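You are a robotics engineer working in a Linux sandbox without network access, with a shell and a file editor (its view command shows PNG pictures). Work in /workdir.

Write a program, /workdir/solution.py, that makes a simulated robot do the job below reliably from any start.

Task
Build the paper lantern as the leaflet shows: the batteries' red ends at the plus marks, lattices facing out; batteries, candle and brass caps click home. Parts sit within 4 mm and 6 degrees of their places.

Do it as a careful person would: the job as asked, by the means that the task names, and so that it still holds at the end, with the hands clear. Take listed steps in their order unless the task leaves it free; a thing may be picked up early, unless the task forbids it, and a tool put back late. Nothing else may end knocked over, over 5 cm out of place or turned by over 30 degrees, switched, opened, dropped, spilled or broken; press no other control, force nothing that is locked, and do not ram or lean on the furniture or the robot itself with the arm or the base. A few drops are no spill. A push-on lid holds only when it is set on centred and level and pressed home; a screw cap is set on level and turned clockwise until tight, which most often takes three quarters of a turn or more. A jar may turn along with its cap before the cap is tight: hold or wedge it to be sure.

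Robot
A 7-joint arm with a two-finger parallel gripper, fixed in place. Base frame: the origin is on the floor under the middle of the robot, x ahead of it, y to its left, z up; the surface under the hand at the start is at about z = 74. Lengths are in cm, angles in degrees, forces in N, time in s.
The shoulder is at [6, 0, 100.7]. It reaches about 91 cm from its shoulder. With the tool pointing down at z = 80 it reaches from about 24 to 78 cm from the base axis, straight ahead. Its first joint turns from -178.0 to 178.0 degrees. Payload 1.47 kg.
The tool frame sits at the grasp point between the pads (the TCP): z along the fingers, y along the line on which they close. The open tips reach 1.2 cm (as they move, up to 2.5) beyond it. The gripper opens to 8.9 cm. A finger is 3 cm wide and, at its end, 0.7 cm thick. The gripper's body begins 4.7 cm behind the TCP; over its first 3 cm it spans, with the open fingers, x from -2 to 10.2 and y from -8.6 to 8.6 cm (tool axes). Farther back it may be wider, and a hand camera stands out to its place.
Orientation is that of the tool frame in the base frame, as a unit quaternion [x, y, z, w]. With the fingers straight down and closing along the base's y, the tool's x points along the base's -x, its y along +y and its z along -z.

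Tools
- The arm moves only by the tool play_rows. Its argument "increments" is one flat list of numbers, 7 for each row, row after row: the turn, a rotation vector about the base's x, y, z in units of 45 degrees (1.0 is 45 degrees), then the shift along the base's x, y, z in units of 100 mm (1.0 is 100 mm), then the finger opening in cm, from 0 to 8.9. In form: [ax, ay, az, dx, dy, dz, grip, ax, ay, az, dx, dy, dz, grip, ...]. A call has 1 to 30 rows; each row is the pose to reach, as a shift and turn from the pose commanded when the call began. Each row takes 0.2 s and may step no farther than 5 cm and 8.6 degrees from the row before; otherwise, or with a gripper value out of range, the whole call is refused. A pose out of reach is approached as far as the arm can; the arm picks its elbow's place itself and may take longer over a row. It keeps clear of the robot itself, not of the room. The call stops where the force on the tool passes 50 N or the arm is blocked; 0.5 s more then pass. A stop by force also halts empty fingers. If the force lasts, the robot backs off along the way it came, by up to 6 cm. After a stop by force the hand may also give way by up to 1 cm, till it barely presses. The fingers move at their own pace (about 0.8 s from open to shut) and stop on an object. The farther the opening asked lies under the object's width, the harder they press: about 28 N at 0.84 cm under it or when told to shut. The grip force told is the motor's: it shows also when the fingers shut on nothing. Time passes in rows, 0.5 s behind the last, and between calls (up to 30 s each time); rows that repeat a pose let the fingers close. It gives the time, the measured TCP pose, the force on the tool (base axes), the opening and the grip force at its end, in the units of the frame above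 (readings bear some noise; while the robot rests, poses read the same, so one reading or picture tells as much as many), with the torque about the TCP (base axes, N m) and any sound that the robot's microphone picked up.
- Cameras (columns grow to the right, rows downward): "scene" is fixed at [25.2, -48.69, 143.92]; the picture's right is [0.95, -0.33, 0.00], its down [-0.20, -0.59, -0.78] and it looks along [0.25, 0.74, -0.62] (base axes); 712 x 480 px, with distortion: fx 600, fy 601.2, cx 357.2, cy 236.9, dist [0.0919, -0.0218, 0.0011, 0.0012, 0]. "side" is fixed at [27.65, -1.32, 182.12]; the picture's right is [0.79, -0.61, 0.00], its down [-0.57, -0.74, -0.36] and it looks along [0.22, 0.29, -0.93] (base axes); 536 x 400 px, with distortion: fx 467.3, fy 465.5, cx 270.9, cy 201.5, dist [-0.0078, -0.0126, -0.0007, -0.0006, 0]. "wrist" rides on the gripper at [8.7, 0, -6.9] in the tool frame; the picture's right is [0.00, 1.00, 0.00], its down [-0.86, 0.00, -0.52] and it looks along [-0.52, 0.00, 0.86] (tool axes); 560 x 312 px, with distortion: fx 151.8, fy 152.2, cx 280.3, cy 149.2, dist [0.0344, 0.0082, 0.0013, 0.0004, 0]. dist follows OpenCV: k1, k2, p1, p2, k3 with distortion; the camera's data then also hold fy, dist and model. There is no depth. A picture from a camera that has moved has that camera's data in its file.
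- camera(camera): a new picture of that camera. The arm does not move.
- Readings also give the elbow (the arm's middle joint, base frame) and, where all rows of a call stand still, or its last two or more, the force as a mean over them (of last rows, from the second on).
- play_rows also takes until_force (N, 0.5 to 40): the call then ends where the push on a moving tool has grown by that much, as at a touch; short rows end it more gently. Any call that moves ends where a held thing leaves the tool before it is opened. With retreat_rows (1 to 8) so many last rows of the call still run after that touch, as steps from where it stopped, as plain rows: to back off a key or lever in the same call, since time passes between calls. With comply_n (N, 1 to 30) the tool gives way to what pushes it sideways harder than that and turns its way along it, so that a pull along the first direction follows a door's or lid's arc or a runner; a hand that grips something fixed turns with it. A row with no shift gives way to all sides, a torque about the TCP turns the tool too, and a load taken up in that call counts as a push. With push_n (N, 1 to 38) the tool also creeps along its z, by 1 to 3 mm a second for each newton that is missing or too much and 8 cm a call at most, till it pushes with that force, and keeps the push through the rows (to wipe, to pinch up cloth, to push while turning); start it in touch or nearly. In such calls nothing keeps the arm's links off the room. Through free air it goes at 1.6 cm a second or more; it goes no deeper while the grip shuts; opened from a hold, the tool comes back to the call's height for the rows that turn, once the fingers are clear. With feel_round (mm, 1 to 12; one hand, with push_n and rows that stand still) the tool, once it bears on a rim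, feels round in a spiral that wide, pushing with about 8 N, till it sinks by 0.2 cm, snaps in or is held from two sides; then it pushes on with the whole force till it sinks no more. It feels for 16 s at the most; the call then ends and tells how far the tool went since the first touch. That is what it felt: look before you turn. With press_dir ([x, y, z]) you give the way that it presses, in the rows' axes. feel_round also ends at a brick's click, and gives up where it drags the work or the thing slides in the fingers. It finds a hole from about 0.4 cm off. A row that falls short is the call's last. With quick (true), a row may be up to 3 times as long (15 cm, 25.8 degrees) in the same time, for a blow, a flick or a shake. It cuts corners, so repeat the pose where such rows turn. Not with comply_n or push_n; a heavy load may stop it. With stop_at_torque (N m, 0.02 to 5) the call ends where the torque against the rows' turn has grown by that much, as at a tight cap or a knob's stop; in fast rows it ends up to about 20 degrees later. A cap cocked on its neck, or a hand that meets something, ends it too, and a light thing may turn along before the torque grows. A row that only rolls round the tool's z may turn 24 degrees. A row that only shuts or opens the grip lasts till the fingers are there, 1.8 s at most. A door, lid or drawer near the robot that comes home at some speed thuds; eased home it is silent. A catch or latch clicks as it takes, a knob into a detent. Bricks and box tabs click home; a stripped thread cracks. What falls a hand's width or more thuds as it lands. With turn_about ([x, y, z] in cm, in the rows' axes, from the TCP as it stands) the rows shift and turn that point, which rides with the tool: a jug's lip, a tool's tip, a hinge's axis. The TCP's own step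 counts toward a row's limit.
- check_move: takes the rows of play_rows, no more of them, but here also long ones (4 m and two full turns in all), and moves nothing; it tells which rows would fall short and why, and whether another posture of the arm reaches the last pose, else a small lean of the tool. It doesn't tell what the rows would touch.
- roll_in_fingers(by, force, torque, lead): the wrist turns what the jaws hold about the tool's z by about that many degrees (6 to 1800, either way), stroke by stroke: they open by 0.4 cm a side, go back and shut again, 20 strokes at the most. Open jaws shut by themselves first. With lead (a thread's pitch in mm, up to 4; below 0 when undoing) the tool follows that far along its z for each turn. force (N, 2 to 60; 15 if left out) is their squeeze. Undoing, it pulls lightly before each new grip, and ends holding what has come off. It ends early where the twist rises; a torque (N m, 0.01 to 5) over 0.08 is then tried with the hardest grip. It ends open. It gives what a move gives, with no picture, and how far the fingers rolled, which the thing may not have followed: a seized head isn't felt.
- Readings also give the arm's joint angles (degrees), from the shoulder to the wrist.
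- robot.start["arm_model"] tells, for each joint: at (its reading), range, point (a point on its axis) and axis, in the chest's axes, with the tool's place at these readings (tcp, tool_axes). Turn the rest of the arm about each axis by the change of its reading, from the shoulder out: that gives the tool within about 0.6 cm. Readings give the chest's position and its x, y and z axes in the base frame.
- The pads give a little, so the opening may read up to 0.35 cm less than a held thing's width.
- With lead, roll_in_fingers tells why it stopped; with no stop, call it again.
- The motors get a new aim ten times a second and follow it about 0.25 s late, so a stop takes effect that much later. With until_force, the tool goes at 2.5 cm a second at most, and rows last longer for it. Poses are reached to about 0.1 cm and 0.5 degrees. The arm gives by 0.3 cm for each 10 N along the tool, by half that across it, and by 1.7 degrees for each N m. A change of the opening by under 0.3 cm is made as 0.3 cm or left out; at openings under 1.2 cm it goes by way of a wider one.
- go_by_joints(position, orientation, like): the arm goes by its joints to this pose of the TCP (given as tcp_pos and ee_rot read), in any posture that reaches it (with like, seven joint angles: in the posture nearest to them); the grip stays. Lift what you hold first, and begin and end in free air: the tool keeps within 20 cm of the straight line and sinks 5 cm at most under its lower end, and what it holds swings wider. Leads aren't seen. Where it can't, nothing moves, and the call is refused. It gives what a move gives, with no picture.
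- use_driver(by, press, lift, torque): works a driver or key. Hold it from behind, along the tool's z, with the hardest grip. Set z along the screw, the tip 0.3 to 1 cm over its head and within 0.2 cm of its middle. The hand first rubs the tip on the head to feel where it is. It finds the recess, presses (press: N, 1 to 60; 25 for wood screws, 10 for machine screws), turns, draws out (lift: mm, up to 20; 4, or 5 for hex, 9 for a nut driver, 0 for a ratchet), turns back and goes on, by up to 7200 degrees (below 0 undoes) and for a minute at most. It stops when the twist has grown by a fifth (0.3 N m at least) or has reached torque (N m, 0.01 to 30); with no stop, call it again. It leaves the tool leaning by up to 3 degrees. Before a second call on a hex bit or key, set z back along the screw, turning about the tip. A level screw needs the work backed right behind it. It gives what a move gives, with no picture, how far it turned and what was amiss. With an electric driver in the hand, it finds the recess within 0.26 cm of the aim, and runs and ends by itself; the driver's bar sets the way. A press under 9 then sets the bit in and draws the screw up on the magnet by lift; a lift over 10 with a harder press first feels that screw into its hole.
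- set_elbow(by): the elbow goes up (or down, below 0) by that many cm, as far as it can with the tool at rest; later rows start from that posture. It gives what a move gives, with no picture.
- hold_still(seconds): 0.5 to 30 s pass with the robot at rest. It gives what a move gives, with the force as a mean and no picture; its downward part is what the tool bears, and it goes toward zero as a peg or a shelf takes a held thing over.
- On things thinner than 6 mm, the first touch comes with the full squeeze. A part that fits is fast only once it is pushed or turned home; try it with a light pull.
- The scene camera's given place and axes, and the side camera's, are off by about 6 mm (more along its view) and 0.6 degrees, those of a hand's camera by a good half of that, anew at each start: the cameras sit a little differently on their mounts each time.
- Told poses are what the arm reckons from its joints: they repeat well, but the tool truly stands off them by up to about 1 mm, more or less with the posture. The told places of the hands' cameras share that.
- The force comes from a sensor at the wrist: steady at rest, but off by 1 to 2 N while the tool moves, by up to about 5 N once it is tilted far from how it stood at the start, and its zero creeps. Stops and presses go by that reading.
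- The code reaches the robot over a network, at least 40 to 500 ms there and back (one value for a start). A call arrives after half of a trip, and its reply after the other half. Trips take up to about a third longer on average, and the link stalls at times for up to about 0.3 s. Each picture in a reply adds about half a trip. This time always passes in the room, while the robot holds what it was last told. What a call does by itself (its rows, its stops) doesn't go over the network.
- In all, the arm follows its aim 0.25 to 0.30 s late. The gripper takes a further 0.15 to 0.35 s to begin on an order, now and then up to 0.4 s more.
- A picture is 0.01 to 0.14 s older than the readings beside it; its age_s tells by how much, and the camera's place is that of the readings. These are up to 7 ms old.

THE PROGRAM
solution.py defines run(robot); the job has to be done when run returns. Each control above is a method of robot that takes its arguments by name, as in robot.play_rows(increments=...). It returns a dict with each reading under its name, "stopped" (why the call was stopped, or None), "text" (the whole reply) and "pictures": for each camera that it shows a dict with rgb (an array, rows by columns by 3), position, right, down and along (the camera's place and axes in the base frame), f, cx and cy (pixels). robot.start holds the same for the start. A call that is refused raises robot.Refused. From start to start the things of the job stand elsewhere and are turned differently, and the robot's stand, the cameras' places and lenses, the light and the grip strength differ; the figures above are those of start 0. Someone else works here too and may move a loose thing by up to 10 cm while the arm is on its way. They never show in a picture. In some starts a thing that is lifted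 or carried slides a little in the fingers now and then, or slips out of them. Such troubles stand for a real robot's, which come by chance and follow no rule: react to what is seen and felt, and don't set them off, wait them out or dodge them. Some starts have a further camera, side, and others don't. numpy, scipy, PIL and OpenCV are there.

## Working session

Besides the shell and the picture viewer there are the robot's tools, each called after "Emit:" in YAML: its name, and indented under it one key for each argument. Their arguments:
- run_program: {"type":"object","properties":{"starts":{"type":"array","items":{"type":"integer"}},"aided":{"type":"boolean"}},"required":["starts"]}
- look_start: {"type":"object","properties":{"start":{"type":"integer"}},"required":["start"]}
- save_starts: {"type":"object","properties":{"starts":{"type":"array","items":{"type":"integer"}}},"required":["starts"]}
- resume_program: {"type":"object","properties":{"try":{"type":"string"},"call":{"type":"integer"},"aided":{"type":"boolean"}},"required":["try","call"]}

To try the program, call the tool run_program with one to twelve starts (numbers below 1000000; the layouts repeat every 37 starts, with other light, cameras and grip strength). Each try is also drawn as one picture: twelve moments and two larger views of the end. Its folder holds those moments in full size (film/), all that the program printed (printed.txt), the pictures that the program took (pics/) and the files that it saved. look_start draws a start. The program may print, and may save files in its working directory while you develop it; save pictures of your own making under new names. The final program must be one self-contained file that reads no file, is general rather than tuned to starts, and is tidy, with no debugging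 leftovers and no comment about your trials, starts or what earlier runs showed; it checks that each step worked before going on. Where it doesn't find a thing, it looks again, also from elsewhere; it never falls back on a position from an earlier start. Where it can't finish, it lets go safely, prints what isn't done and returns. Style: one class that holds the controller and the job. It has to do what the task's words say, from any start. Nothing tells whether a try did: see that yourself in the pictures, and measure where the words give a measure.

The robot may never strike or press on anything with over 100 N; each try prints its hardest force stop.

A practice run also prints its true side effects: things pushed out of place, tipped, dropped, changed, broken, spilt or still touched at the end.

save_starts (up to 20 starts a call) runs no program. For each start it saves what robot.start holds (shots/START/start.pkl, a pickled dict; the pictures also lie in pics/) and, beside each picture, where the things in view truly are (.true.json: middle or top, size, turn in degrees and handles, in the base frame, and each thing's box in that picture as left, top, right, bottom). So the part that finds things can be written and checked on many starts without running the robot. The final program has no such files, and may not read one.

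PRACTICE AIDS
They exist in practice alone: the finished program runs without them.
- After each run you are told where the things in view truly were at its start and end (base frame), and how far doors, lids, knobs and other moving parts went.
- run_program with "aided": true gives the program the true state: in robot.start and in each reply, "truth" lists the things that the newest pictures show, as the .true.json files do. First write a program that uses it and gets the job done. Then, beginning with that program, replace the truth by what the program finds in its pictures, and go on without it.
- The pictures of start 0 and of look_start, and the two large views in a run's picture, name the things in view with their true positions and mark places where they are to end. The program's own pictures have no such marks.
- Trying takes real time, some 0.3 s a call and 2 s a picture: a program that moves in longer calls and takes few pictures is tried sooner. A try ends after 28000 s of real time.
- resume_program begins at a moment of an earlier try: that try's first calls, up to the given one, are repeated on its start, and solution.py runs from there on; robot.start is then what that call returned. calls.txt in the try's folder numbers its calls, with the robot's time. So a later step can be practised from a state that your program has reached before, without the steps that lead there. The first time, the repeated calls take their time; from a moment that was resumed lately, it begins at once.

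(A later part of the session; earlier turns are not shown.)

```bash
cd /workdir && cat src/d_find.py
```

```text
# ---------------------------------------------------------------- finding things

MAP_SCALE = 3
ROUGH, LOOSE, RESTING = (0.7, 0.7, 0.4, 10, 10, 15), (0.4, 0.4, 0.3, 5, 5, 6), (0.4, 0.4, 0.02, 0.4, 0.4, 6)
FLAT, IN_RACK = (2, 2, 0.05, 0.2, 0.2, 5), (0.3, 0.3, 0.04, 1.5, 1.5, 2)
NUMBERS = itertools.count()


def thing(model, T, carrier=None):
    """Something on the table; one that sits in a carrier (a mat or the plinth) moves with it."""
    return SimpleNamespace(number=next(NUMBERS), model=model, pose=T, carrier=carrier,
                           lost=False, examined=False, views=[], haunts=[], shunned=[], failures=0, moves=0)


def middle_of(item):
    return apply(item.pose, item.model.middle)


def is_mat(item):
    return item.model.name in RACKED


def twin_near(model, T, reference):
    """The pose among those that look the same which is nearest to the reference."""
    R = T[:3, :3].T @ reference[:3, :3]
    roll = np.degrees(np.arctan2(R[1, 0] - R[0, 1], R[0, 0] + R[1, 1]))
    step = 360 / model.twins
    return T @ turn(Z, roll if model.twins == ROUND else step * round(roll / step))


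def misfit(model, A, B):
    """How far any corner of a model is from one pose to the other."""
    return np.linalg.norm(apply(twin_near(model, A, B), model.corners) - apply(B, model.corners), axis=1).max()


def is_large(model):
    return model.radius > 11


def on_table(model, T):
    """A large thing's pose, made level and put down on the table."""
    return flat(*T[:2, 3], TABLE - model.corners[:, 2].min(), bearing(T[:3, 0]))


def overlap(a, b):
    """Whether two things take up the same room."""
    cores = [(apply(inverse(q.pose) @ p.pose, np.vstack([group for _, group in p.model.colours])), q)
             for p, q in ((a, b), (b, a))]
    return any(depth_in(body, points).max() > -0.1 for points, q in cores for body in q.model.solids)


def ground_height(points, things):
    """The height of the table, mat or plinth under each point."""
    points = np.atleast_2d(points)
    height = np.full(len(points), TABLE)
    for item in things:
        if is_mat(item) or item.model is PLINTH:
            local = apply(inverse(item.pose), np.c_[points[:, :2], np.full(len(points), item.pose[2, 3] - 0.4)])
            height = np.where(depth_in(item.model.solids[0], local) > 0, np.maximum(height, item.pose[2, 3]), height)
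    return height


def uncovered(view, others):
    """A mask of the pixels that show neither the hand nor a known thing other than a mat."""
    mask = np.ones(view.smooth.shape[:2], np.uint8)
    screens = [(hand_solids(view.opening), view.tool)] + [(o.model.solids, o.pose) for o in others if not is_mat(o)]
    for solids, T in screens:
        to_camera = inverse(camera_of(view)) @ T
        for body in solids:
            local = apply(to_camera, body.skin)
            local = local[local[:, 2] > 0.5]
            if len(local) > 2:
                cv2.fillConvexPoly(mask, cv2.convexHull(np.round(to_pixels(view, local)).astype(np.int32)), 0)
    return cv2.erode(mask, np.ones((3, 3))).astype(np.float32)


def map_points(centre, half, height):
    steps = np.arange(-half, half, 1 / MAP_SCALE)
    x, y = np.meshgrid(centre[0] + steps, centre[1] + steps)
    return np.dstack([x, y, np.broadcast_to(height, x.shape)])


def overhead(views, points, names, others):
    """Maps of some materials at a grid of points, drawn from all views that show them."""
    maps = {name: np.full(points.shape[:2], 0.002, np.float32) for name in names}
    weight = np.full(points.shape[:2], 0.01, np.float32)
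    for view in views:
        local = apply(inverse(camera_of(view)), points).astype(np.float32)
        pixels = to_pixels(view, local)
        trust = in_frame(view, pixels) * sample(uncovered(view, others), pixels) * 900 / (local ** 2).sum(2)
        weight += trust
        for name in names:
            maps[name] += trust * sample(view.materials[name], pixels) / 255
    return {name: maps[name] / weight for name in names}


def table_outline(views, centre, half):
    """The corners of the table top, as far as the views show it."""
    points = map_points(centre, half, TABLE)
    maps = overhead(views, points, ("table", "pale"), [])
    top = cv2.morphologyEx((maps["table"] + maps["pale"] > 0.6).astype(np.uint8), cv2.MORPH_OPEN, np.ones((4, 4)))
    count, labels, stats, _ = cv2.connectedComponentsWithStats(top)
    if count < 2:
        return None
    found = points[labels == 1 + stats[1:, cv2.CC_STAT_AREA].argmax()]
    return cv2.convexHull(found[:, :2].astype(np.float32))


def proposals(model, views, others, table, centre, half, count):
    """The places and turns on the table where the views look most like the model's plan."""
    points = map_points(centre, half, TABLE)
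    ground = ground_height(points.reshape(-1, 3), others).reshape(points.shape[:2])
    points[..., 2] = (TABLE if is_large(model) else ground) + model.plan_z
    names = {material for material, *_ in model.plan}
    maps = overhead(views, points, names, [other for other in others if "wood" in names or other.model is not PLINTH])
    top = np.zeros(points.shape[:2], np.uint8)
    cv2.fillConvexPoly(top, np.round((table - points[0, 0, :2]) * MAP_SCALE).astype(np.int32), 1)
    in_reach = reach_to(points) < 88
    possible = cv2.dilate(top, np.ones((7, 7))) * (ground == TABLE if is_large(model) else in_reach)
    maps = {name: values * possible for name, values in maps.items()}
    size = max(np.hypot(np.abs(xs).max(), np.abs(ys).max()) for _, xs, ys, _ in model.plan)
    steps = np.arange(-np.ceil(size * MAP_SCALE), np.ceil(size * MAP_SCALE) + 1) / MAP_SCALE
    grid = np.dstack(np.meshgrid(steps, steps, 0))
    best, best_yaw = np.full(top.shape, -1.0), np.zeros(top.shape)
    whole = 360 if model in (BATTERY, LEAFLET) else 180
    for yaw in np.linspace(0, whole, int(whole * min(size, 10) / 50) + 1, endpoint=False):
        x, y, _ = apply(turn(Z, -yaw), grid).transpose(2, 0, 1)
        kernels = dict.fromkeys(maps, 0)
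        for material, xs, ys, weight in model.plan:
            inside = (x >= xs[0]) & (x <= xs[1]) & (y >= ys[0]) & (y <= ys[1])
            kernels[material] = kernels[material] + weight * inside / inside.sum()
        score = sum(cv2.filter2D(maps[name], -1, kernels[name], borderType=cv2.BORDER_CONSTANT) for name in maps)
        best_yaw[score > best] = yaw
        best = np.maximum(best, score)
    found = []
    while len(found) < count and best.max() > 0.3:
        at = np.unravel_index(best.argmax(), best.shape)
        found.append(flat(*points[at][:2], points[at][2] - model.plan_z, best_yaw[at]))
        best[np.linalg.norm(points[..., :2] - points[at][:2], axis=2) < max(1.5, min(size / 2.5, 8))] = -1
    return found


def judged(result, views, others):
    """Adds to a fit how well its colours agree, and its worth as a whole."""
    result.views, result.colour = views, colour_match(result.model, result.pose, views, others)
    result.worth = result.score * (0.25 + 0.75 * result.colour)
    return result


def heights_above(points, others):
    """How far each point lies above the table or whatever else is under it."""
    under = np.full(len(points), TABLE)
    for body in [placed(other.pose, body) for other in others for body in other.model.solids]:
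        if np.linalg.norm((points - body.middle)[:, :2], axis=1).min() < body.radius:
            up = np.where(np.abs(body.planes[:, 2]) < 1e-9, 1e-9, body.planes[:, 2])
            z = -(points[:, :2] @ body.planes[:, :2].T + body.planes[:, 3]) / up
            top, bottom = np.where(up > 0, z, np.inf).min(1), np.where(up < 0, z, -np.inf).max(1)
            under = np.where((top > bottom) & (top < points[:, 2] + 0.35), np.maximum(under, top), under)
    return points[:, 2] - under


def settled(model, T, others):
    """The pose to which a thing sinks and tips if it is let go just there."""
    middle = apply(T, model.middle)
    points = apply(T, np.vstack([model.points, model.corners]))
    tips = spots(np.arange(-8, 8.1, 0.5), np.arange(-8, 8.1, 0.5), [0])
    drops = (heights_above(points, others) + np.radians(tips) @ np.cross(points - middle, Z).T).min(1)
    k = np.argmax(drops - 1e-3 * np.abs(tips).sum(1))
    return shift(*(middle - drops[k] * Z)) @ nudge(np.r_[0, 0, 0, tips[k]]) @ shift(*-middle) @ T


def agreement(model, T, view, others):
    """How well one view shows a model's edges at this very pose."""
    return fit(model, T, [view], [0.01] * 6, others, (1.5,)).score


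def fit_level(model, T, views, spread, others, reaches=(4, 3, 2, 1.5)):
    """A judged fit; the spread is given for the base's axes through the model's middle."""
    return judged(fit(model, T, views, spread, others, reaches, shift(*apply(T, model.middle))), views, others)


def best_of(results):
    return max(results, key=lambda result: result.worth)


def fits_round(model, T, views, spread, others, radii, yaws=(0,)):
    """Fits that start on rings round a pose, and turned from it about the vertical."""
    return [fit_level(model, T @ shift(*by) @ turn(T[2, :3], yaw), views, spread, others, (5, 4, 3, 2, 1.5, 1.5))
            for radius in radii for by in ring(radius, 0, 4 if radius else 1) for yaw in yaws]


def locate(model, T, views, others):
    """Measures a loose thing: the fit is shaken out of false minima, then set on what carries it."""
    best = fit_level(model, T, views, LOOSE, others)
    for _ in range(3):
        sight = unit(apply(best.pose, model.middle) - camera_of(views[-1])[:3, 3])
        rival = best_of(fit_level(model, moved(best.pose, by * axis), views, LOOSE, others)
                        for axis in (*best.pose[:3, :3].T, sight) for by in (-0.9, -0.45, 0.45, 0.9))
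        best, gain = best_of([best, rival]), rival.worth - best.worth
        if gain < 0.03:
            break
    resting = best_of(fit_level(model, settled(model, moved(best.pose, -by * sight), others), views, RESTING, others)
                      for by in (0, 0.6))
    resting = fit_level(model, settled(model, resting.pose, others), views, RESTING, others)
    return resting if resting.worth > 0.88 * best.worth and resting.seen > 0.6 * best.seen else best


def rolled_right(result, others):
    """The fit of a post with its grooves turned the way that accounts for the most edges."""
    rivals = [fit_level(POST, result.pose @ turn(Z, roll), result.views, RESTING, others) for roll in range(0, 360, 90)]
    return max(rivals, key=lambda rival: (rival.score - 0.4) * rival.seen)


def identify(model, plan, views, others):
    """The best fit among all the ways in which the model may rest under a plan's pose."""
    spread, reaches = (FLAT, (8, 6, 4, 3, 2)) if is_large(model) else (ROUGH, (5, 3, 2))
    tried = sorted((fit_level(model, plan @ lie, views, spread, others, reaches) for lie in model.lies), key=lambda r: -r.worth)
    best = best_of(fit_level(model, result.pose, views, spread, others, (3, 2, 1.5, 1.5)) for result in tried[:3])
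    return best if is_large(model) else locate(model, best.pose, views, others)


def reconsidered(result, start, others):
    """A fit, or a better one among the other ways in which the thing may rest there or where it was expected."""
    for _ in range(3):
        rival = identify(result.model, plan_under(start, others), result.views, others)
        result = rival if rival.worth > 1.03 * result.worth else result
        if result.score > 0.7 or np.linalg.norm((middle_of(result) - middle_of(start))[:2]) < 0.12:
            break
        start = result
    return rolled_right(result, others) if result.model is POST else result


def convincing(result):
    """Whether a fit shows enough of the model, and that well enough, to be the thing itself."""
    least = 0.2 if is_large(result.model) else 0.3 if result.model in (CAP, CANDLE) else 0.44
    like = result.worth > least and result.colour > 0.35 or result.model is RAIL and result.score > 0.62 and result.colour > 0.2
    return like and result.seen > 18 * min(result.model.radius, 6)


def search(model, views, others, table, centre, half, wanted):
    """Up to so many things of one model that the views show and that are not among the others."""
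    found = []
    for plan in proposals(model, views, others, table, centre, half, wanted + 3):
        near = sorted(views, key=lambda view: -len(visible_edges(view, model, plan @ model.lies[0], others))
                      / np.linalg.norm(camera_of(view)[:3, 3] - plan[:3, 3]))[:3]
        found.append(identify(model, plan, near, others))
    chosen = []
    for result in sorted(filter(convincing, found), key=lambda r: -r.worth):
        if not any(overlap(result, other) for other in chosen + list(others) if other.model is model):
            chosen.append(result)
    return chosen[:wanted]


def plan_under(item, others):
    """The pose of the plan that belongs to a resting thing."""
    middle = middle_of(item)
    lengthwise = item.pose[:3, 2 if item.model.twins == ROUND or item.model is POST else 0]
    return flat(*middle[:2], ground_height(middle, others)[0], bearing(lengthwise))
```

```bash
cd /workdir && cat src/e_plan.py
```

```text
# ---------------------------------------------------------------- reach and room

SHOULDER = np.array([6, 0, 100.7])
UPPER_ARM, FOREARM, WRIST_OFFSET, WRIST_RADIUS, HAND_LENGTH = 29.8, 35.1, 7.6, 7.0, 24.7


def dot(a, b):
    return (a * b).sum(-1)


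def reach_to(points):
    """How far points are from the arm's axis."""
    return np.linalg.norm((points - SHOULDER)[..., :2], axis=-1)


def tilt_of(T):
    """How far the fingers are from pointing straight down."""
    return np.degrees(np.arccos(np.clip(-T[..., 2, 2], -1, 1)))


def wrist_of(T):
    """Where the forearm ends, counted from the shoulder."""
    along = T[..., :3, 2]
    out = T[..., :3, 3] - HAND_LENGTH * along - SHOULDER
    return out - WRIST_OFFSET * unit(out - dot(out, along)[..., None] * along)


def strain(T):
    """How awkward tool poses are for the arm with its elbow up and its wrist bent down; infinite if it can't."""
    along, wrist = T[..., :3, 2], wrist_of(T)
    span, level = np.linalg.norm(wrist, axis=-1), np.hypot(wrist[..., 0], wrist[..., 1])
    bend = np.arccos(np.clip((FOREARM ** 2 + span ** 2 - UPPER_ARM ** 2) / (2 * FOREARM * span), -1, 1))
    dip = (np.arctan2(-wrist[..., 2], level) + bend + np.radians(12.75))[..., None]
    radial = unit(wrist * (1, 1, 0))
    forearm = np.cos(dip) * radial - np.sin(dip) * Z
    hinge = unit(np.cross(forearm, along))
    twist, flex, roll = (np.degrees(np.arccos(np.clip(dot(a, b), -1, 1)))
                         for a, b in ((hinge, np.cross(Z, radial)), (forearm, along), (-hinge, T[..., :3, 1])))
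    cost = roll / 250 + ramp(roll, 120, 160) + ramp(span, 60, 64) + ramp(flex, 30, 14) + 1.5 * ramp(twist, 45, 85)
    possible = (span < 64) & (level > 14) & (flex > 14) & (flex < 160) & (twist < 85) & (roll < 160)
    return np.where(possible, cost, np.inf)


def lean_cost(tilt):
    """The price of working with the fingers that far from upright."""
    return np.where(tilt < 62, tilt / 30 + 2 * ramp(tilt, 42, 62), np.inf)


def to_polar(T):
    """Azimuth, radius and height about the arm's axis, the fingers' swing (two numbers) and their twist."""
    offset = T[:3, 3] - SHOULDER
    local = turn(Z, -bearing(offset)) @ T
    swing = unit(np.cross(-Z, local[:3, 2])) * tilt_of(T)
    upright = nudge(np.r_[0, 0, 0, -swing]) @ local
    return np.r_[bearing(offset), np.hypot(*offset[:2]), T[2, 3], swing[:2], bearing(upright[:3, 0])]


def from_polar(p):
    return shift(*SHOULDER[:2]) @ turn(Z, p[0]) @ nudge(np.r_[p[1], 0, p[2], p[3], p[4], 0]) @ hand_pose((0, 0, 0), p[5])


def polar_leg(a, b, step=4.0, turn_step=7.5):
    """The poses after a, up to b, on the way round the arm's axis."""
    d = b - a
    length = np.linalg.norm([np.radians(d[0]) * max(a[1], b[1]), d[1], d[2]])
    angle = np.hypot(abs(d[0] + d[5]) + abs(d[0]) * tilt_of(from_polar(b)) / 60, np.hypot(d[3], d[4]))
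    count = int(max(length / step, angle / turn_step)) + 1
    return [from_polar(a + d * k / count) for k in range(1, count + 1)]


def straight_leg(A, B, step, turn_step=7.5):
    length, angle = apart(A, B)
    count = int(max(length / step, angle / turn_step)) + 1
    return [blend(A, B, k / count) for k in range(1, count + 1)]


def raised(p, height):
    """A polar pose taken up to a height and drawn in as far as the arm's reach asks."""
    q = np.r_[p[:2], max(p[2], height), p[3:]]
    for inward in np.arange(0, 30, 1.5):
        trial = q - (0, inward, 0, 0, 0, 0)
        if np.isfinite(strain(from_polar(trial * (1, 1, 1, 1, 1, 0)))):
            return trial
    return q


def room_of(things, slack=0.0):
    """The things as obstacles: points on all their edges, and their larger solids. The hand may cut slack off its berth."""
    points, bodies = [np.zeros((1, 3))], []
    for item in things:
        for body in getattr(item.model, "room", item.model.solids):
            points.append(apply(item.pose, body.skin))
            if body.radius > 1.4:
                bodies.append(placed(item.pose, body))
    return SimpleNamespace(points=np.vstack(points), bodies=bodies, slack=slack)


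def hand_load(opening, model=None, grip=None):
    """What moves with the tool, as solids, their place on the tool and the extra berth that they need."""
    solids = hand_solids(opening)
    load = [(solids[:4], np.eye(4), 0.0), (solids[4:] + HAND_CAMERA, np.eye(4), 0.4)]
    return load + ([(model.solids, grip, 0.0)] if model is not None else [])


def gap(T, load, room, enough=2.0):
    """About how far the load at a tool pose stays from the table and the obstacles."""
    least = enough
    if tilt_of(T) > 25:
        least = min(least, np.linalg.norm(room.points - SHOULDER - wrist_of(T), axis=1).min() - WRIST_RADIUS)
    for solids, place, berth in load:
        frame, berth = T @ place, berth - room.slack
        skin = apply(frame, np.vstack([body.skin for body in solids]))
        low, high = skin.min(0) - least - berth, skin.max(0) + least + berth
        least = min(least, skin[:, 2].min() - TABLE - berth)
        points = apply(inverse(frame), room.points[((room.points > low) & (room.points < high)).all(1)])
        for body in solids if len(points) else ():
            near = points[dot(points - body.middle, points - body.middle) < (body.radius + least + berth) ** 2]
            if len(near):
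                least = min(least, -depth_in(body, near).max() - berth)
        for body in room.bodies:
            if (body.middle > low - body.radius).all() and (body.middle < high + body.radius).all():
                least = min(least, -depth_in(body, skin).max() - berth)
        if least < 0:
            break
    return least


def route(start, goal, load, room):
    """Rows between two polar poses, over whatever stands between them; None if there is no way."""
    ends = np.array([gap(from_polar(p), load, room) - 0.1 for p in (start, goal)])
    for berth, at_ends in ((1.2, np.minimum(ends, 1.0)), (0.6, np.minimum(ends, 0.1))):
        for height in np.r_[0, np.arange(min(start[2], goal[2]) + 3, 122, 3)]:
            vias = [start, raised(start, height), raised(goal, height), goal]
            legs = [leg for leg in zip(vias, vias[1:], (at_ends[0], berth, at_ends[1])) if np.abs(leg[0] - leg[1]).max() > 1e-3]
            if all(gap(T, load, room) >= need for a, b, need in legs for T in polar_leg(a, b, 2.0)):
                return [T for a, b, _ in legs for T in polar_leg(a, b) + [from_polar(b)]] or [from_polar(goal)]
    return None


OUTLOOKS = spots(range(-135, 136, 15), (-15, 0, 15, 30, 45, 60), (0, -25, 25))
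OUTLOOK_TURNS = np.array([hand_pose((0, 0, 0), heading, pitch) for heading, pitch, _ in OUTLOOKS])
OUTLOOK_SIGHTS = np.array([SIGHT * np.cos(a) + Y * np.sin(a) for a in np.radians(OUTLOOKS[:, 2])])


def vantage(point, distance, current, load, things, twist=None, earlier=()):
    """A tool pose from which the camera has a good look at a point, from another side than the earlier views."""
    room = room_of(things)
    screens = [(item.model.solids, item.pose) for item in things
               if np.linalg.norm(middle_of(item) - point) > 2 and item.model.radius > 4]
    turns = turn(Z, bearing(point - SHOULDER)) @ OUTLOOK_TURNS
    sights = np.einsum("nij,nj->ni", turns[:, :3, :3], OUTLOOK_SIGHTS)
    costs = np.abs(OUTLOOKS[:, 1]) / 50 + np.abs(OUTLOOKS[:, 2]) / 150 + ramp(sights[:, 2], -0.75, -0.5)
    if twist is None:
        costs += np.arccos(np.clip((np.einsum("nij,ij->n", turns[:, :3, :3], current[:3, :3]) - 1) / 2, -1, 1)) / 2.5
    else:
        costs += np.abs(OUTLOOKS[:, 0] - twist) / 30
    for view in earlier:
        alike = sights @ unit(point - view.told[:3, 3])
        costs += 2.5 * ramp(alike, 0.74, 0.97) + 3 * ramp(alike, 0.97, 0.995)
    extras = np.array([0, 3, 7, 12, 18])
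    poses = np.repeat(turns[:, None], len(extras), 1)
    poses[..., :3, 3] = point - (distance + extras)[:, None] * sights[:, None] - (turns[:, :3, :3] @ CAMERA_PLACE)[:, None]
    costs, poses, best = (costs[:, None] + extras / 6 + strain(poses)).ravel(), poses.reshape(-1, 4, 4), (np.inf, None)
    for k in np.argsort(costs)[:600]:
        if costs[k] < best[0] and gap(poses[k], load, room) > 1.5:
            hidden = hidden_from(apply(poses[k], CAMERA_PLACE), point + spots([-1, 1], [-1, 1], [0.5]), screens).mean()
            best = min(best, (costs[k] + 3 * hidden, poses[k]), key=lambda choice: choice[0])
    return best[1]


# ---------------------------------------------------------------- grasps

LEAST_GAP = 0.1
RELEASE = 0.7
HOVER = 3.0
PAD_PLACES = np.array([(aside, short) for aside in (0, -0.6, 0.6, -1.1, 1.1, -1.9, 1.9, -3, 3)
                       for short in (0, 0.15, 0.35, 0.6, 0.8, 1.4)])


def hand_axes(item, manner):
    """The turns of the tool, in a thing's frame, in which it may be taken in this manner."""
    up = item.pose[2, :3]
    standing = manner.axes is None and abs(up[2]) > 0.85
    if manner.axes is None:
        first = 0 if standing else bearing(np.cross(up, Z))
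        slants = {manner.slant, -manner.slant}
        axes = [(turn(Z, first + angle) @ turn(Y, slant))[:3, 0] for slant in slants for angle in range(0, 360, 45 if slant else 15)]
    else:
        axes = [side * axis for axis in manner.axes for side in (1, -1)]
    for axis in axes:
        start = unit(up - (up @ axis) * axis) if manner.slant or abs(axis[2]) > 0.9 else unit(Z - axis[2] * axis)
        for pitch in np.arange(0, 360, 7.5 if abs(up @ axis) < 0.72 else 360):
            along = -turn(axis, pitch)[:3, :3] @ start
            if up @ along < (-0.8 if standing else -0.42) and abs(up @ axis) < 0.72:
                yield np.c_[np.cross(axis, along), axis, along]


def distrust(item, tools):
    """The price of tool poses like those at which the thing has given trouble."""
    return sum(3 * ramp(np.linalg.norm((tools - T)[..., :3, :] * (8, 8, 8, 1), axis=(-2, -1)), 6, 2) for T in item.shunned)


def pick_options(item, held=None):
    """The grasps that the arm can reach: tool poses in the thing's frame, their manners and their costs."""
    if held:
        return inverse(held.grip)[None], [held.manner], np.zeros(1)
    floor = max(TABLE, apply(item.pose, item.model.corners)[:, 2].min() - 0.4)
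    grasps, manners, costs = [], [], []
    for manner in WAYS[item.model.name]:
        tip = tip_reach(manner.width)
        fingers = np.vstack([body.corners for body in hand_solids(manner.width)[:2]])
        aside, short = PAD_PLACES[PAD_PLACES[:, 1] < manner.depth + 0.25].T
        on_pad = np.c_[aside, 0 * aside, tip - manner.depth + short]
        for R in hand_axes(item, manner):
            contacts = ((manner.contacts - manner.anchor) @ R)[None] + on_pad[:, None]
            held = ((np.abs(contacts[..., 0]) < 1.36) & (contacts[..., 2] < tip - 0.17) & (contacts[..., 2] > tip - 3)).sum(1)
            places = manner.anchor - on_pad @ R.T
            lowest = apply(item.pose, places)[:, 2] + (fingers @ (item.pose[2, :3] @ R)).min()
            for k in np.flatnonzero((held >= manner.least) & (lowest > floor + LEAST_GAP)):
                grasps.append(pose(R, places[k]))
                manners.append(manner)
                costs.append(manner.cost + 0.45 * abs(aside[k]) + 1.5 * short[k] + manner.least / held[k])
    grasps = np.array(grasps).reshape(-1, 4, 4)
    tools = item.pose @ grasps
    strains = [strain(T) for T in (tools, tools @ shift(z=-6), moved(tools, (lift_of(item) + 1.5) * Z))]
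    costs = costs + lean_cost(tilt_of(tools)) + np.max(strains, axis=0) + distrust(item, tools)
    keep = np.flatnonzero(np.isfinite(costs))
    return grasps[keep], [manners[k] for k in keep], costs[keep]


def lift_of(item):
    return LIFT.get(item.model.name, 2.2)


def standoff(item, tool):
    """The pose from which the open fingers go straight to a grasp."""
    top = apply(inverse(tool) @ item.pose, item.model.corners)[:, 2].min()
    return tool @ shift(z=-np.clip(3.7 - top, 3, 7))


def straightened(grip, manner):
    """How a part lies in the tool's frame once the pads have closed on it."""
    if manner.slant:
        return grip
    closing = grip[1, :3]
    axes = [unit(closing * (1, 1, 0))] if manner.axes is None else [s * axis for axis in manner.axes for s in (1, -1)]
    axis = grip[:3, :3] @ max(axes, key=lambda other: other @ closing)
    anchor = apply(grip, manner.anchor)
    return shift(anchor[0], 0, anchor[2]) @ turn(np.cross(axis, Y), angle_between(axis, Y)) @ shift(*-anchor) @ grip


def least_gap(poses, room):
    least = 0.6
    for T, opening in poses:
        if least >= LEAST_GAP:
            least = min(least, gap(T, hand_load(opening), room, least))
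    return least


def pick_gap(item, tool, width, room):
    """The room that the hand has for a pick, and how far it should open."""
    closed = least_gap([(tool, width), (moved(tool, lift_of(item) * Z), width)], room)
    if closed < LEAST_GAP or gap(tool, [(HAND_BODY + HAND_CAMERA, np.eye(4), 0)], room_of([item])) < LEAST_GAP:
        return 0, width
    before = standoff(item, tool)
    for opening in (width + 1.8, width + 1.2, width + 0.7):
        least = min(closed, least_gap([(blend(tool, before, share), opening) for share in (0, 0.4, 1)], room))
        if least >= min(closed, 0.3) - 0.03:
            break
    return least, opening


def place_gap(tool, width, rise, room):
    return least_gap([(tool, width)] + [(moved(tool, share * rise * Z), width + RELEASE) for share in (0, 0.5, 1)], room)


def cheapest(item, grasps, manners, totals, placing, room, held):
    """Goes through a table of costs (grasp by goal) and yields the plans that have room, the best first.

    placing(g, k) gives the rest of a plan, or None.
    """
    picks, waiting = {}, []
    order = np.argsort(totals, axis=None)[:np.isfinite(totals).sum()]
    for g, k in zip(*np.unravel_index(order[:20000], totals.shape)):
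        while waiting and waiting[0].cost <= totals[g, k] + 0.15:
            yield waiting.pop(0)
        if g not in picks:
            picks[g] = (1, None) if held else pick_gap(item, item.pose @ grasps[g], manners[g].width, room)
        plan = placing(g, k) if picks[g][0] >= LEAST_GAP else None
        if plan is not None:
            plan.grasp, plan.manner, plan.opening = grasps[g], manners[g], picks[g][1]
            plan.cost = totals[g, k] + 3 * sum(max(0.0, 0.25 - left) for left in (picks[g][0], plan.gap))
            waiting = sorted(waiting + [plan], key=lambda other: other.cost)
    yield from waiting


def seat_plans(item, seats, plinth, room, held=None):
    """Plans that take a thing straight to one of the seats; posts fill the far seats first."""
    grasps, manners, costs = pick_options(item, held)
    exact = [k for k in np.argsort(costs) if not manners[k].cost][:2000]
    grasps, manners, costs = grasps[exact], [manners[k] for k in exact], costs[exact]
    goals = [(seat, seat.pose @ turn(Z, k * 360 / item.model.twins)) for seat in seats for k in range(item.model.twins)]
    places = np.array([plinth.pose @ T for _, T in goals])[None] @ grasps[:, None]
    rise, gaps = seats[0].entry + HOVER, {}
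    totals, upright = np.full(places.shape[:2], np.inf), tilt_of(places) < 55
    tools = places[upright]
    totals[upright] = 2 * lean_cost(tilt_of(tools)) + np.maximum(strain(tools), strain(moved(tools, rise * Z))) + distrust(item, tools)
    reach = np.array([reach_to(apply(plinth.pose, T[:3, 3])) for _, T in goals])
    totals += 0.15 * (reach.max() - reach) * (item.model is POST)

    def placing(g, k):
        key = tuple(np.round(places[g, k, :3].ravel(), 2))
        if key not in gaps:
            gaps[key] = place_gap(places[g, k], manners[g].width, rise, room) if len(gaps) < 1500 else 0
        if gaps[key] >= LEAST_GAP:
            return SimpleNamespace(place=places[g, k], rise=rise, gap=gaps[key], seat=goals[k][0], goal=goals[k][1])

    return cheapest(item, grasps, manners, totals + costs[:, None], placing, room, held)


def free_spots(item, things, table):
    """Level places on the table or a mat with room round them for the thing, the handiest first."""
    others = [other for other in things if other is not item]
    points = np.vstack([apply(other.pose, body.skin) for other in others
                        for body in getattr(other.model, "room", other.model.solids)])
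    tree, tall = cKDTree(points[:, :2]), cKDTree(points[points[:, 2] > 80, :2])
    grid = spots(np.arange(0, 75, 2), np.arange(-60, 75, 2), [0])
    grid[:, 2] = ground_height(grid, [other for other in others if is_mat(other)])
    radius = reach_to(grid)
    inland = np.array([cv2.pointPolygonTest(table, tuple(p), True) - 1 for p in grid[:, :2]])
    clear = np.minimum(tree.query(grid[:, :2])[0], inland) * (inland > item.model.radius)
    for other in others:
        for body in getattr(other.model, "room", other.model.solids[:0 if is_mat(other) else None]):
            clear[depth_in(body, apply(inverse(other.pose), grid + 0.5 * Z)) > 0] = -1
    cost = (np.abs(radius - 45) / 10 - np.minimum(clear - item.model.radius, 4) / 2
            - np.minimum(tall.query(grid[:, :2])[0], 16) / 8 - np.minimum(inland, 15) / 10
            + np.linalg.norm(grid - middle_of(item), axis=1) / 25)
    chosen = []
    for k in np.argsort(cost):
        if clear[k] > min(item.model.radius, 3) + 0.8 and 30 < radius[k] < 66 and all(np.linalg.norm(grid[k] - spot) > 5 for spot in chosen):
            chosen.append(grid[k])
    return np.array(chosen[:10]).reshape(-1, 3)


def spot_plans(item, up, places, room, held=None):
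    """Plans that set a thing down at one of the places, with this axis of it up.

    Without an axis it is laid on its side, its top away from the robot.
    """
    grasps, manners, costs = pick_options(item, held)
    model, on_side = item.model, up is None
    ups = unit(-grasps[:, :3, 2] * (1, 1, 0)) if on_side else np.tile(up, (len(grasps), 1))
    tilts = np.degrees(np.arccos(np.clip(-dot(ups, grasps[:, :3, 2]), -1, 1)))
    leans = np.minimum(np.array([0, 0.5, 1]) * RIGHTS_ITSELF.get(model.name, 0) * (on_side or not up[0]), tilts[:, None])
    totals = costs[:, None] + 1.2 * lean_cost(tilts[:, None] - leans) + leans / 30
    stands = np.array([flat(*place, heading) for place in places for heading in range(0, 360, 30)]).reshape(-1, 4, 4)
    dislike, outward = np.arange(len(stands)) // 12 * 0.15, unit((stands[:, :3, 3] - SHOULDER) * (1, 1, 0))
    dislike += 1.5 * on_side * ramp(reach_to(stands[:, :3, 3]), 52, 66)
    taken = cKDTree(room.points[:, :2])

    def placing(g, k):
        u = grasps[g, :3, :3].T @ ups[g]
        hinge = unit(np.cross(u, -Z) + 1e-6 * Y)
        tool = hand_pose((0, 0, 0), 0) @ turn(hinge, tilts[g] - leans[g, k])
        part = tool @ inverse(grasps[g])
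        tool = moved(tool, -np.r_[apply(part, model.middle)[:2], apply(part, model.corners)[:, 2].min()])
        short = LEAST_GAP - gap(moved(tool, TABLE * Z), hand_load(manners[g].width + RELEASE), room_of([]))
        if short > (0.7 if held else 0):
            return None
        tool = moved(tool, (short + 0.02) * (short > 0) * Z)
        lie = tool @ turn(hinge, leans[g, k]) @ inverse(grasps[g])
        lies = stands @ moved(lie, -np.r_[apply(lie, model.middle)[:2], apply(lie, model.corners)[:, 2].min()])
        cost = np.maximum(strain(stands @ tool), strain(moved(stands @ tool, HOVER * Z))) + distrust(item, stands @ tool) + dislike
        cost -= dot(lies[:, :3, 2], outward) * (on_side and model is not BATTERY)
        free = (s for s in np.argsort(cost)[:np.isfinite(cost).sum()]
                if taken.query(apply(lies[s], model.points[::4])[:, :2])[0].min() > 0.8)
        for s in itertools.islice(free, 20):
            left = place_gap(stands[s] @ tool, manners[g].width, HOVER, room)
            if left >= LEAST_GAP:
                dislike[s] += 1
                dislike[s // 12 * 12:][:12] += 0.8
                return SimpleNamespace(place=stands[s] @ tool, rise=HOVER, gap=left, seat=None, goal=lies[s])

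    return cheapest(item, grasps, manners, totals, placing, room, held)


def best_plan(item, seats, plinth, things, table, held=None, slack=0.0):
    """The best plan for a part: straight to a seat, or else to a place where it can be taken better.

    Without seats, any free place will do. A fallen post is first stood up, to show which way its grooves face.
    """
    model, room = item.model, room_of([other for other in things if other is not item], slack)
    fallen = model is POST and (held.origin if held else item.pose)[2, 2] < 0.9
    direct = next(seat_plans(item, seats, plinth, room, held), None) if seats and not fallen else None
    racked = model is POST and item.carrier is not None and bool(seats)
    if direct is not None and (racked or direct.cost < 6 + 3 * item.moves):
        return direct
    places = free_spots(item, things, table)

    def outlook(plan, up):
        """What it will cost to go on from where a plan leaves the part."""
        there = thing(model, plan.goal)
        after = next(seat_plans(there, seats, plinth, room), None) if up is not None or model is not POST else None
        if after is None and up is None and model is not BATTERY:
            after = next(spot_plans(there, Z, places, room), None)
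            return 8 + after.cost if after else 31
        return after.cost if after else 30

    choices = [(direct.cost, direct)] if direct else []
    for up in RESTS.get(model.name, [Z]):
        for plan in itertools.islice(spot_plans(item, up, places, room, held), 12 if seats else 1):
            ahead = outlook(plan, up) if seats else 0
            if ahead < 30 or item.moves < 5 and not racked:
                choices.append((1 + 0.3 * plan.cost + ahead + 3 * (up is None) * item.moves * (model is not BATTERY), plan))
            if ahead < 4 + 11 * (up is None and model is not BATTERY):
                break
        if choices and min(cost for cost, _ in choices) < 7:
            break
    return min(choices, key=lambda choice: choice[0])[1] if choices else None
```

```bash
cd /workdir && sed -n 1,400p src/m_builder.py
```

```text
# ---------------------------------------------------------------- the builder

WORKSPACE = (40, 10), 75
GIVE = 0.015
DETENT = 0.2
SEATED = 0.45
SWAYS = (0.6, 0.9, 1.1, 1.1, 1.3, 1.1, 1.3, 1.1)
ACROSS = (0, 0.09, -0.09, 0, 0.18, -0.18, 0.05, -0.05, 0.27, -0.27)
SEARCH_PATTERN = [(0, 0)] + [(r * np.cos(a), r * np.sin(a)) for r, count in ((0.15, 6), (0.3, 10))
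                             for a in np.arange(count) * 2 * np.pi / count]


class LanternBuilder:
    """Moves the arm, keeps track of the things on the table and builds the lantern."""

    def __init__(self, robot):
        self.robot = robot
        self.working_on = self.latched = None
        self.pictures = self.searches = 0
        self.read(robot.start)
        self.aim, self.asked = self.tool, min(self.opening, WIDEST)
        self.camera = self.fix = np.eye(4)
        self.things, self.steps = [], leaflet_steps()
        self.table = self.plinth = self.held = None

    # ------------------------------------------------------------ moving

    def read(self, reply):
        self.reply = reply
        self.tool = pose(Rotation.from_quat(reply["ee_rot"]).as_matrix(), reply["tcp_pos"])
        self.force, self.opening = np.array(reply["ft_force"], float), reply["grip_width"]
        self.joints = np.array(reply["joint angles"], float)
        for sound in re.findall("snap|click|pop", reply["text"]):
            self.latched = None if sound == "pop" else self.working_on

    def play(self, rows, opening=None, **options):
        """Runs through tool poses and tells whether the arm got to the last of them."""
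        self.asked = self.asked if opening is None else float(np.clip(opening, 0, WIDEST))
        while rows:
            count = 1
            while count < min(len(rows), 30) and apart(self.aim, rows[count])[1] < 120:
                count += 1
            sent, rows = rows[:count], rows[count:]
            increments = [np.r_[rotation_between(self.aim, T) / 45, (T - self.aim)[:3, 3] / 10, self.asked] for T in sent]
            self.read(self.robot.play_rows(increments=np.ravel(increments).tolist(), **options))
            halted = bool(self.reply["stopped"]) or "out of reach" in self.reply["text"]
            if "on the row's line" in self.reply["text"]:
                way = [blend(A, B, share) for A, B in zip([self.aim] + sent, sent) for share in np.linspace(0, 1, 11)]
                self.aim = min(way, key=lambda T: np.linalg.norm((T - self.tool)[:3, 3]))
            else:
                self.aim = self.tool if halted else sent[-1]
            if apart(self.aim, self.tool)[0] > 0.3 + 0.08 * np.linalg.norm(self.force):
                self.aim, halted = self.tool, True
            if halted:
                return False
        return True

    def line(self, goal, step=2.0, opening=None, **options):
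        return self.play(straight_leg(self.aim, goal, step), opening, **options)

    def rise(self, height, step=2.0):
        return self.line(moved(self.aim, height * Z), step)

    def set_fingers(self, opening):
        self.play([self.aim] * 2, opening)

    def others(self, *items):
        """All things but these and the one in the hand."""
        left_out = [item.number for item in items] + ([self.held.item.number] if self.held else [])
        return [other for other in self.things if other.number not in left_out]

    def load(self, opening=None):
        if self.held:
            return hand_load(self.opening, self.held.item.model, self.held.grip)
        return hand_load(max(self.opening, opening or 0))

    def place_about_axis(self):
        """The aim in polar terms, its twist counted the way the wrist is wound."""
        place = to_polar(self.aim)
        if abs(place[5]) > 120 and place[5] * self.joints[6] > 0:
            place[5] -= 360 * np.sign(place[5])
        return place

    def follow_route(self, goal, opening=None):
        rows = route(self.place_about_axis(), goal, self.load(opening), room_of(self.others()))
        if rows is None:
            raise RuntimeError("there is no way for the hand")
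        arrived = self.play(rows, opening)
        self.check_hold()
        return arrived

    def swing_to(self, goal, like):
        """Goes to a pose by the joints, in a posture like the given one; tells whether that could be done."""
        try:
            self.read(self.robot.go_by_joints(position=goal[:3, 3].tolist(), like=np.array(like, float).tolist(),
                                              orientation=Rotation.from_matrix(goal[:3, :3]).as_quat().tolist()))
        except self.robot.Refused:
            return False
        self.aim = goal if apart(goal, self.tool)[0] < 0.25 else self.tool
        self.check_hold()
        return True

    def straighten_arm(self):
        """Brings the elbow, which wanders as the arm moves, back over the middle of the arm."""
        start, room = self.place_about_axis(), room_of(self.others())
        free = [p for p in (raised(start, start[2] + up) for up in range(0, 40, 4))
                if gap(from_polar(p), self.load(), room, 6) > 5]
        if free and free[0][2] > start[2]:
            self.follow_route(free[0])
        place = self.place_about_axis()
        if self.joints[5] < 0 or not self.swing_to(self.aim, [place[0], self.joints[1], 0, self.joints[3], 0, self.joints[5], -place[5]]):
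            self.rise(max(0, 108 - self.aim[2, 3]))
            self.swing_to(from_polar((place[0], 42, 112, 0, 0, 0)), [place[0], 0, 0, 100, 0, 80, 0])

    def travel(self, goal, opening=None):
        """Goes to a pose, over whatever stands in the way."""
        if goal is None:
            raise RuntimeError("there is no place for the hand")
        for again in (False, True):
            if again or abs(self.joints[2]) > 50 or self.joints[5] < 0:
                self.straighten_arm()
            arrived = self.follow_route(to_polar(goal), opening)
            distance, angle = apart(self.tool, goal)
            if 0.13 < distance < 0.6 and angle < 3 and not self.reply["stopped"]:
                self.note("resync", None, round(distance, 2), round(angle, 1))  #DEV
                self.aim = self.tool
                arrived = self.line(goal)
            if arrived:
                return
            self.note("SHORT", None, self.reply["stopped"], np.round(apart(self.aim, goal), 1), self.joints)  #DEV
        raise RuntimeError("the arm did not get where it was sent")

    # ------------------------------------------------------------ looking

    def snap(self):
        picture = self.robot.camera(camera="wrist")["pictures"]["wrist"]
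        view = make_view(picture, self.tool, self.opening)
        self.pictures += 1
        self.camera = blend(self.camera, inverse(self.tool) @ view.told, 1 / self.pictures)
        view.tool, view.fix = view.told @ inverse(self.camera), self.fix
        if self.held:
            self.held.item.pose = view.tool @ self.held.grip
        self.seen(view, picture)  #DEV
        return view

    def look_at(self, point, distance, twist=None, earlier=()):
        self.travel(vantage(np.array(point), distance, self.aim, self.load(), self.others(), twist, earlier))
        return self.snap()

    def look_round(self, point, distance, count=2):
        views = []
        for _ in range(count):
            views.append(self.look_at(point, distance, earlier=views))
        return views

    def screens(self, *items):
        """The things that may hide these from the camera."""
        return [other for other in self.things if not other.lost and all(other is not item for item in items)]

    def carried(self, item):
        return [other for other in self.things if other.carrier is item]

    def move(self, item, T):
        """Notes a new pose for a thing and for all that it carries."""
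        change = (on_table(item.model, T) if is_large(item.model) else T) @ inverse(item.pose)
        for other in [item] + self.carried(item):
            other.pose = change @ other.pose

    def set_lost(self, item, lost):
        for other in [item] + self.carried(item):
            other.lost, other.views = lost, []

    def collect(self, model, views, centre, half):
        """Searches the views for the things of a model that are lost or not yet known."""
        known = [item for item in self.things if item.model is model]
        lost = [item for item in known if item.lost]
        wanted = next(count for kind, count in STOCK if kind is model) - len(known) + len(lost)
        for result in search(model, views, self.screens(), self.table, centre, half, wanted) if wanted else ():
            if lost:
                item = lost.pop(np.argmin([apart(other.pose, result.pose)[0] for other in lost]))
            else:
                item = thing(model, result.pose)
                self.things += [item] + [thing(part, item.pose @ T, item) for part, T in RACKED.get(model.name, ())]
            self.move(item, result.pose)
            self.set_lost(item, False)
            item.views = result.views
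            self.note("found", result)  #DEV

    def sweep(self, radius, height, azimuths):
        views = []
        for azimuth in sorted(azimuths, reverse=bool(bearing(self.aim[:3, 3] - SHOULDER) > 15)):
            T = from_polar((azimuth, radius, height, 0, -20, 0))
            if gap(T, self.load(), room_of(self.others())) > 1.5:
                self.travel(T)
                views.append(self.snap())
        return views

    def survey(self):
        """Finds the table, the large things on it and as many of the small ones as show."""
        self.rise(max(0, 110 - self.aim[2, 3]))
        views = []
        for radius, height, azimuths in ((44, 114, (75, 35, -5, -45)), (52, 110, (95, 55, 15, -25, -65))):
            views += self.sweep(radius, height, azimuths)
            self.table = table_outline(views, *WORKSPACE)
            for model, _ in STOCK[:4] if self.table is not None else ():
                self.collect(model, views, *WORKSPACE)
            if sum(is_large(item.model) for item in self.things) == 4:
                break
        else:
            raise RuntimeError("the plinth, the mats and the leaflet were not all found")
        self.plinth = next(item for item in self.things if item.model is PLINTH)
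        self.calibrate()
        for view in views:
            view.fix = self.fix
        for mat in [item for item in self.things if is_mat(item)]:
            close = []
            for x in (8, -8):
                close.append(self.look_at(apply(mat.pose, (x, -9, 0)), 27, earlier=close))
            mat.views = mat.views + close
            views += close
        for item in self.things:
            if is_large(item.model) and item is not self.plinth:
                self.refit(item, item.views, (0.5, 0.5, 0.03, 0.1, 0.1, 2))
        for model, _ in STOCK[4:9]:
            self.collect(model, views, *WORKSPACE)

    def calibrate(self):
        """Finds how the camera sits on the hand from views of the plinth from all sides."""
        for _ in range(4):
            T, others = self.plinth.pose, self.screens(self.plinth)
            views = [self.look_at(T[:3, 3], distance, twist) for twist, distance in ((-110, 19), (-20, 30), (15, 17), (110, 19))]
            for reaches in ((12, 10, 8, 6, 4, 3), (8, 6, 4, 3, 2, 1.5, 1.5, 1.5)):
                T = fit(PLINTH, on_table(PLINTH, T), views, (1, 1, 0.03, 0.1, 0.1, 3), others, reaches,
                        camera_spread=(0.4, 0.4, 0.6, 0.5, 0.5, 0.5)).pose
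            self.note("calibrated", fit_level(PLINTH, T, views, [0.01] * 6, others, (1.5,)), np.round([agreement(PLINTH, T, view, others) for view in views], 2), vec(views[0].fix))  #DEV
            if min(agreement(PLINTH, T, view, others) for view in views) > 0.38:
                self.fix = views[0].fix
                return self.move(self.plinth, T)
            self.find_again(self.plinth)
        raise RuntimeError("the plinth could not be measured")

    def refit(self, item, views, spread):
        """Measures a thing anew whose pose is nearly known; tells whether it is there."""
        model, others = item.model, self.screens(item)
        results = [fit_level(model, item.pose @ turn(X, lean), views, spread, others, (5, 4, 3, 2, 1.5, 1.5))
                   for lean in ((0, -4, 4, -8, 8) if model in PANELS else (0,))]
        result = max(results, key=lambda other: other.worth + 0.05 * (other is results[0]))
        shifted = fits_round(model, item.pose, views, spread, others, (0.5, 1.1))
        result = max([result] + shifted, key=lambda other: other.score + 0.05 * (other is result))
        newest = agreement(model, result.pose, views[-1], others)
        self.note("refit", result, round(newest, 2), apply(result.pose, item.model.middle) - middle_of(item), rotation_between(item.pose, result.pose))  #DEV
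        if newest < 0.25 or newest < 0.55 and result.colour < 0.25:
            return False
        self.move(item, result.pose)
        item.views = views[-3:]
        return True

    def relocate(self, item, views, afresh=False):
        """Measures a part in views of which the last is new; tells whether it is still there."""
        if item.carrier is not None:
            return self.refit(item, views, IN_RACK)
        model, others = item.model, self.screens(item)
        result = locate(model, item.pose, views, others)
        if afresh:
            result = reconsidered(result, item, others)
        newest, alone = agreement(model, result.pose, views[-1], others), locate(model, result.pose, views[-1:], others)
        drift = np.linalg.norm(np.subtract(*project(views[-1], [middle_of(result), middle_of(alone)])))
        self.note("locate", result, f"new {newest:.2f} alone {alone.score:.2f} {drift:.1f} up {result.pose[2, 2]:.2f}", apply(result.pose, item.model.middle) - middle_of(item))  #DEV
        if newest < 0.28 or not convincing(result) or alone.score > newest + 0.2 and drift > 4:
            if afresh or not convincing(alone) or misfit(model, alone.pose, item.pose) > 0.7:
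                return False
            result, views = alone, views[-1:]
        item.pose, item.views = twin_near(model, result.pose, item.pose), views[-3:]
        return True

    def measure_plinth(self, views, farthest=1.2):
        """Measures the plinth with all that is built on it; tells whether it is there."""
        plinth, parts = self.plinth, self.carried(self.plinth)
        model = joined(PLINTH, [(part.model, inverse(plinth.pose) @ part.pose) for part in parts])
        others, results = self.screens(plinth, *parts), []
        for radius in np.arange(0, farthest + 0.1, 0.4):
            results += [fit(model, moved(plinth.pose, by), views, (0.4, 0.4, 0.03, 0.1, 0.1, 2), others)
                        for by in ring(radius, 0, max(1, round(12 * radius)))]
            result = max(results, key=lambda other: other.score)
            if result.score > 0.48:
                break
        self.note("plinth", judged(result, views, others), len(results), (result.pose - plinth.pose)[:3, 3], round(rotation_between(plinth.pose, result.pose)[2], 1), result.error[[0, 1, 5]])  #DEV
        stayed = misfit(PLINTH, result.pose, plinth.pose) < 0.3
        if result.score < (0.25 if stayed else 0.36) or result.seen < 200:
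            return False
        self.move(plinth, result.pose)
        return True

    def try_haunts(self, item):
        """Whether a lost part is back where it was taken, or in the seat that it was being taken to."""
        model = item.model
        for T, carrier in item.haunts[:1] + item.haunts[1:][-1:]:
            if np.linalg.norm((apply(T, model.middle) - middle_of(item))[:2]) < 8:
                views = self.look_round(apply(T, model.middle), 17 + model.radius / 2)
                result = best_of(fits_round(model, T, views, IN_RACK, self.screens(item), (0, 0.5, 1.1), (0, -15, 15)))
                self.note("haunt", result, round(misfit(model, result.pose, T), 2))  #DEV
                if convincing(result) and misfit(model, result.pose, T) < (0.6 if carrier else 3):
                    item.pose, item.carrier, item.lost, item.views = result.pose, carrier, False, views
                    return True
        return False

    def find_again(self, item):
        """Looks for a thing that is not where it was: first round about that place, then everywhere."""
        self.set_lost(item, True)
        if item.carrier is not None and not self.held:
            self.find_again(item.carrier)
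            if self.refit(item, [self.look_at(middle_of(item), 22)], IN_RACK):
                return
            item.carrier, item.lost = None, True
        if self.try_haunts(item):
            return
        centre, views = np.r_[middle_of(item)[:2], MAT_TOP], []
        for distance in (32, 26, 26):
            views.append(self.look_at(centre, distance + 8 * is_large(item.model), earlier=views))
            if len(views) > 1:
                self.collect(item.model, views, centre, 14 + item.model.radius)
                if not item.lost:
                    return
        self.search_table(item.model)
        if item.lost:
            raise RuntimeError(f"a {item.model.name} was not found again")

    def find_plinth(self):
        """Finds the plinth anew; only a pose that also fits all that is built on it counts."""
        plinth, before = self.plinth, self.plinth.pose
        if self.measure_plinth(self.look_round(before[:3, 3], 34), 2.4):
            return
        try:
            self.find_again(plinth)
            if not self.measure_plinth(self.look_round(plinth.pose[:3, 3], 30)):
                raise RuntimeError("the plinth was not found again")
        except RuntimeError:
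            self.move(plinth, before)
            self.set_lost(plinth, False)
            raise

    def search_table(self, model):
        """Looks over the whole table for the missing things of a model, each time from other places."""
        self.searches += 1
        before = sum(item.model is model for item in self.screens())
        for radius, height, step in ((42, 110, 32), (58, 102, 24), (36, 104, 32)):
            azimuths = np.arange(-65, 100, step) + self.searches * 0.38 % 1 * step
            self.collect(model, self.sweep(radius, height, azimuths), *WORKSPACE)
            if sum(item.model is model for item in self.screens()) > before:
                return

    def inspect(self, item):
        """Takes a close look at a part, and finds it again if it has gone."""
        last_known, item.examined = item.pose, True
        for _ in range(3):
            if item.lost:
                self.find_again(item)
            point, distance = middle_of(item), 15.5 + item.model.radius / 2
            views = self.look_round(point, distance + 3, 1) if item.carrier else self.look_round(point, distance, 2 + (item.model is POST))
            if self.relocate(item, views, afresh=True):
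                return
            item.pose, item.lost = item.pose if item.carrier else last_known, True
        raise RuntimeError(f"a {item.model.name} could not be made out")

    # ------------------------------------------------------------ holding

    def check_hold(self):
        """Notes whether the held part has left the fingers, or has worked its way to their edge."""
        held = self.held
        if held and (self.opening < self.asked + 0.2 or "left the tool" in self.reply["text"]):
            held.item.pose, held.item.lost, self.held = self.tool @ held.grip, True, None
            raise RuntimeError(f"a {held.item.model.name} slipped out of the fingers")
        if held and self.opening < held.width - 0.25:
            held.width, held.shaky = self.opening, True

    def measure_hold(self, view):
        """Measures how the part lies between the pads; it may have slid or swung there."""
        held, model = self.held, self.held.item.model
        anchor = apply(held.grip, held.manner.anchor)
        T, pivot = view.tool @ held.grip, view.tool @ shift(*anchor)
        depth = tip_reach(self.opening) - apply(held.grip, held.manner.contacts)[:, 2].min()
        spins, play = ((-24, -12, 0, 12, 24), 6) if model is ROOF else ((0,), 0.3)
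        result = fit(model, T, [view], (0.15, 0.01, 0.06, 0.2, 2, 0.3), (), (4, 3, 2, 1.5, 1.5), pivot)
        slid = [fit(model, start @ inverse(pivot) @ T, [view], (0.15, 0.01, 0.3, 0.2, 4, play), (), (6, 4, 3, 2, 1.5), start)
                for drop in np.arange(0, np.clip(depth, 0, 4) + 0.5, 0.42) for swing in (-18, -8, 0, 8, 18)
                for spin in spins for start in [moved(pivot, -drop * Z) @ turn(Y, swing) @ turn(Z, spin)]]

        def merit(other):
            return other.score * min(1, 1.1 * other.seen / (result.seen + 1))

        best = max(slid, key=lambda other: merit(other) - 0.004 * apart(other.pose, T)[1])
        self.note("hold", judged(result, [view], ()), vec(inverse(pivot) @ result.pose @ inverse(T) @ pivot)[::2], f"| alt {best.score:.2f} n{best.seen:.0f}", vec(inverse(pivot) @ best.pose @ inverse(T) @ pivot)[::2], self.opening)  #DEV
        if merit(best) - 0.004 * apart(best.pose, T)[1] > result.score + 0.08:
            result = best
            self.note("slid", judged(result, [view], ()), vec(inverse(pivot) @ result.pose @ inverse(T) @ pivot)[::2])  #DEV
        held.grip = straightened(inverse(view.tool) @ result.pose, held.manner)
        held.item.pose = view.tool @ held.grip
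```

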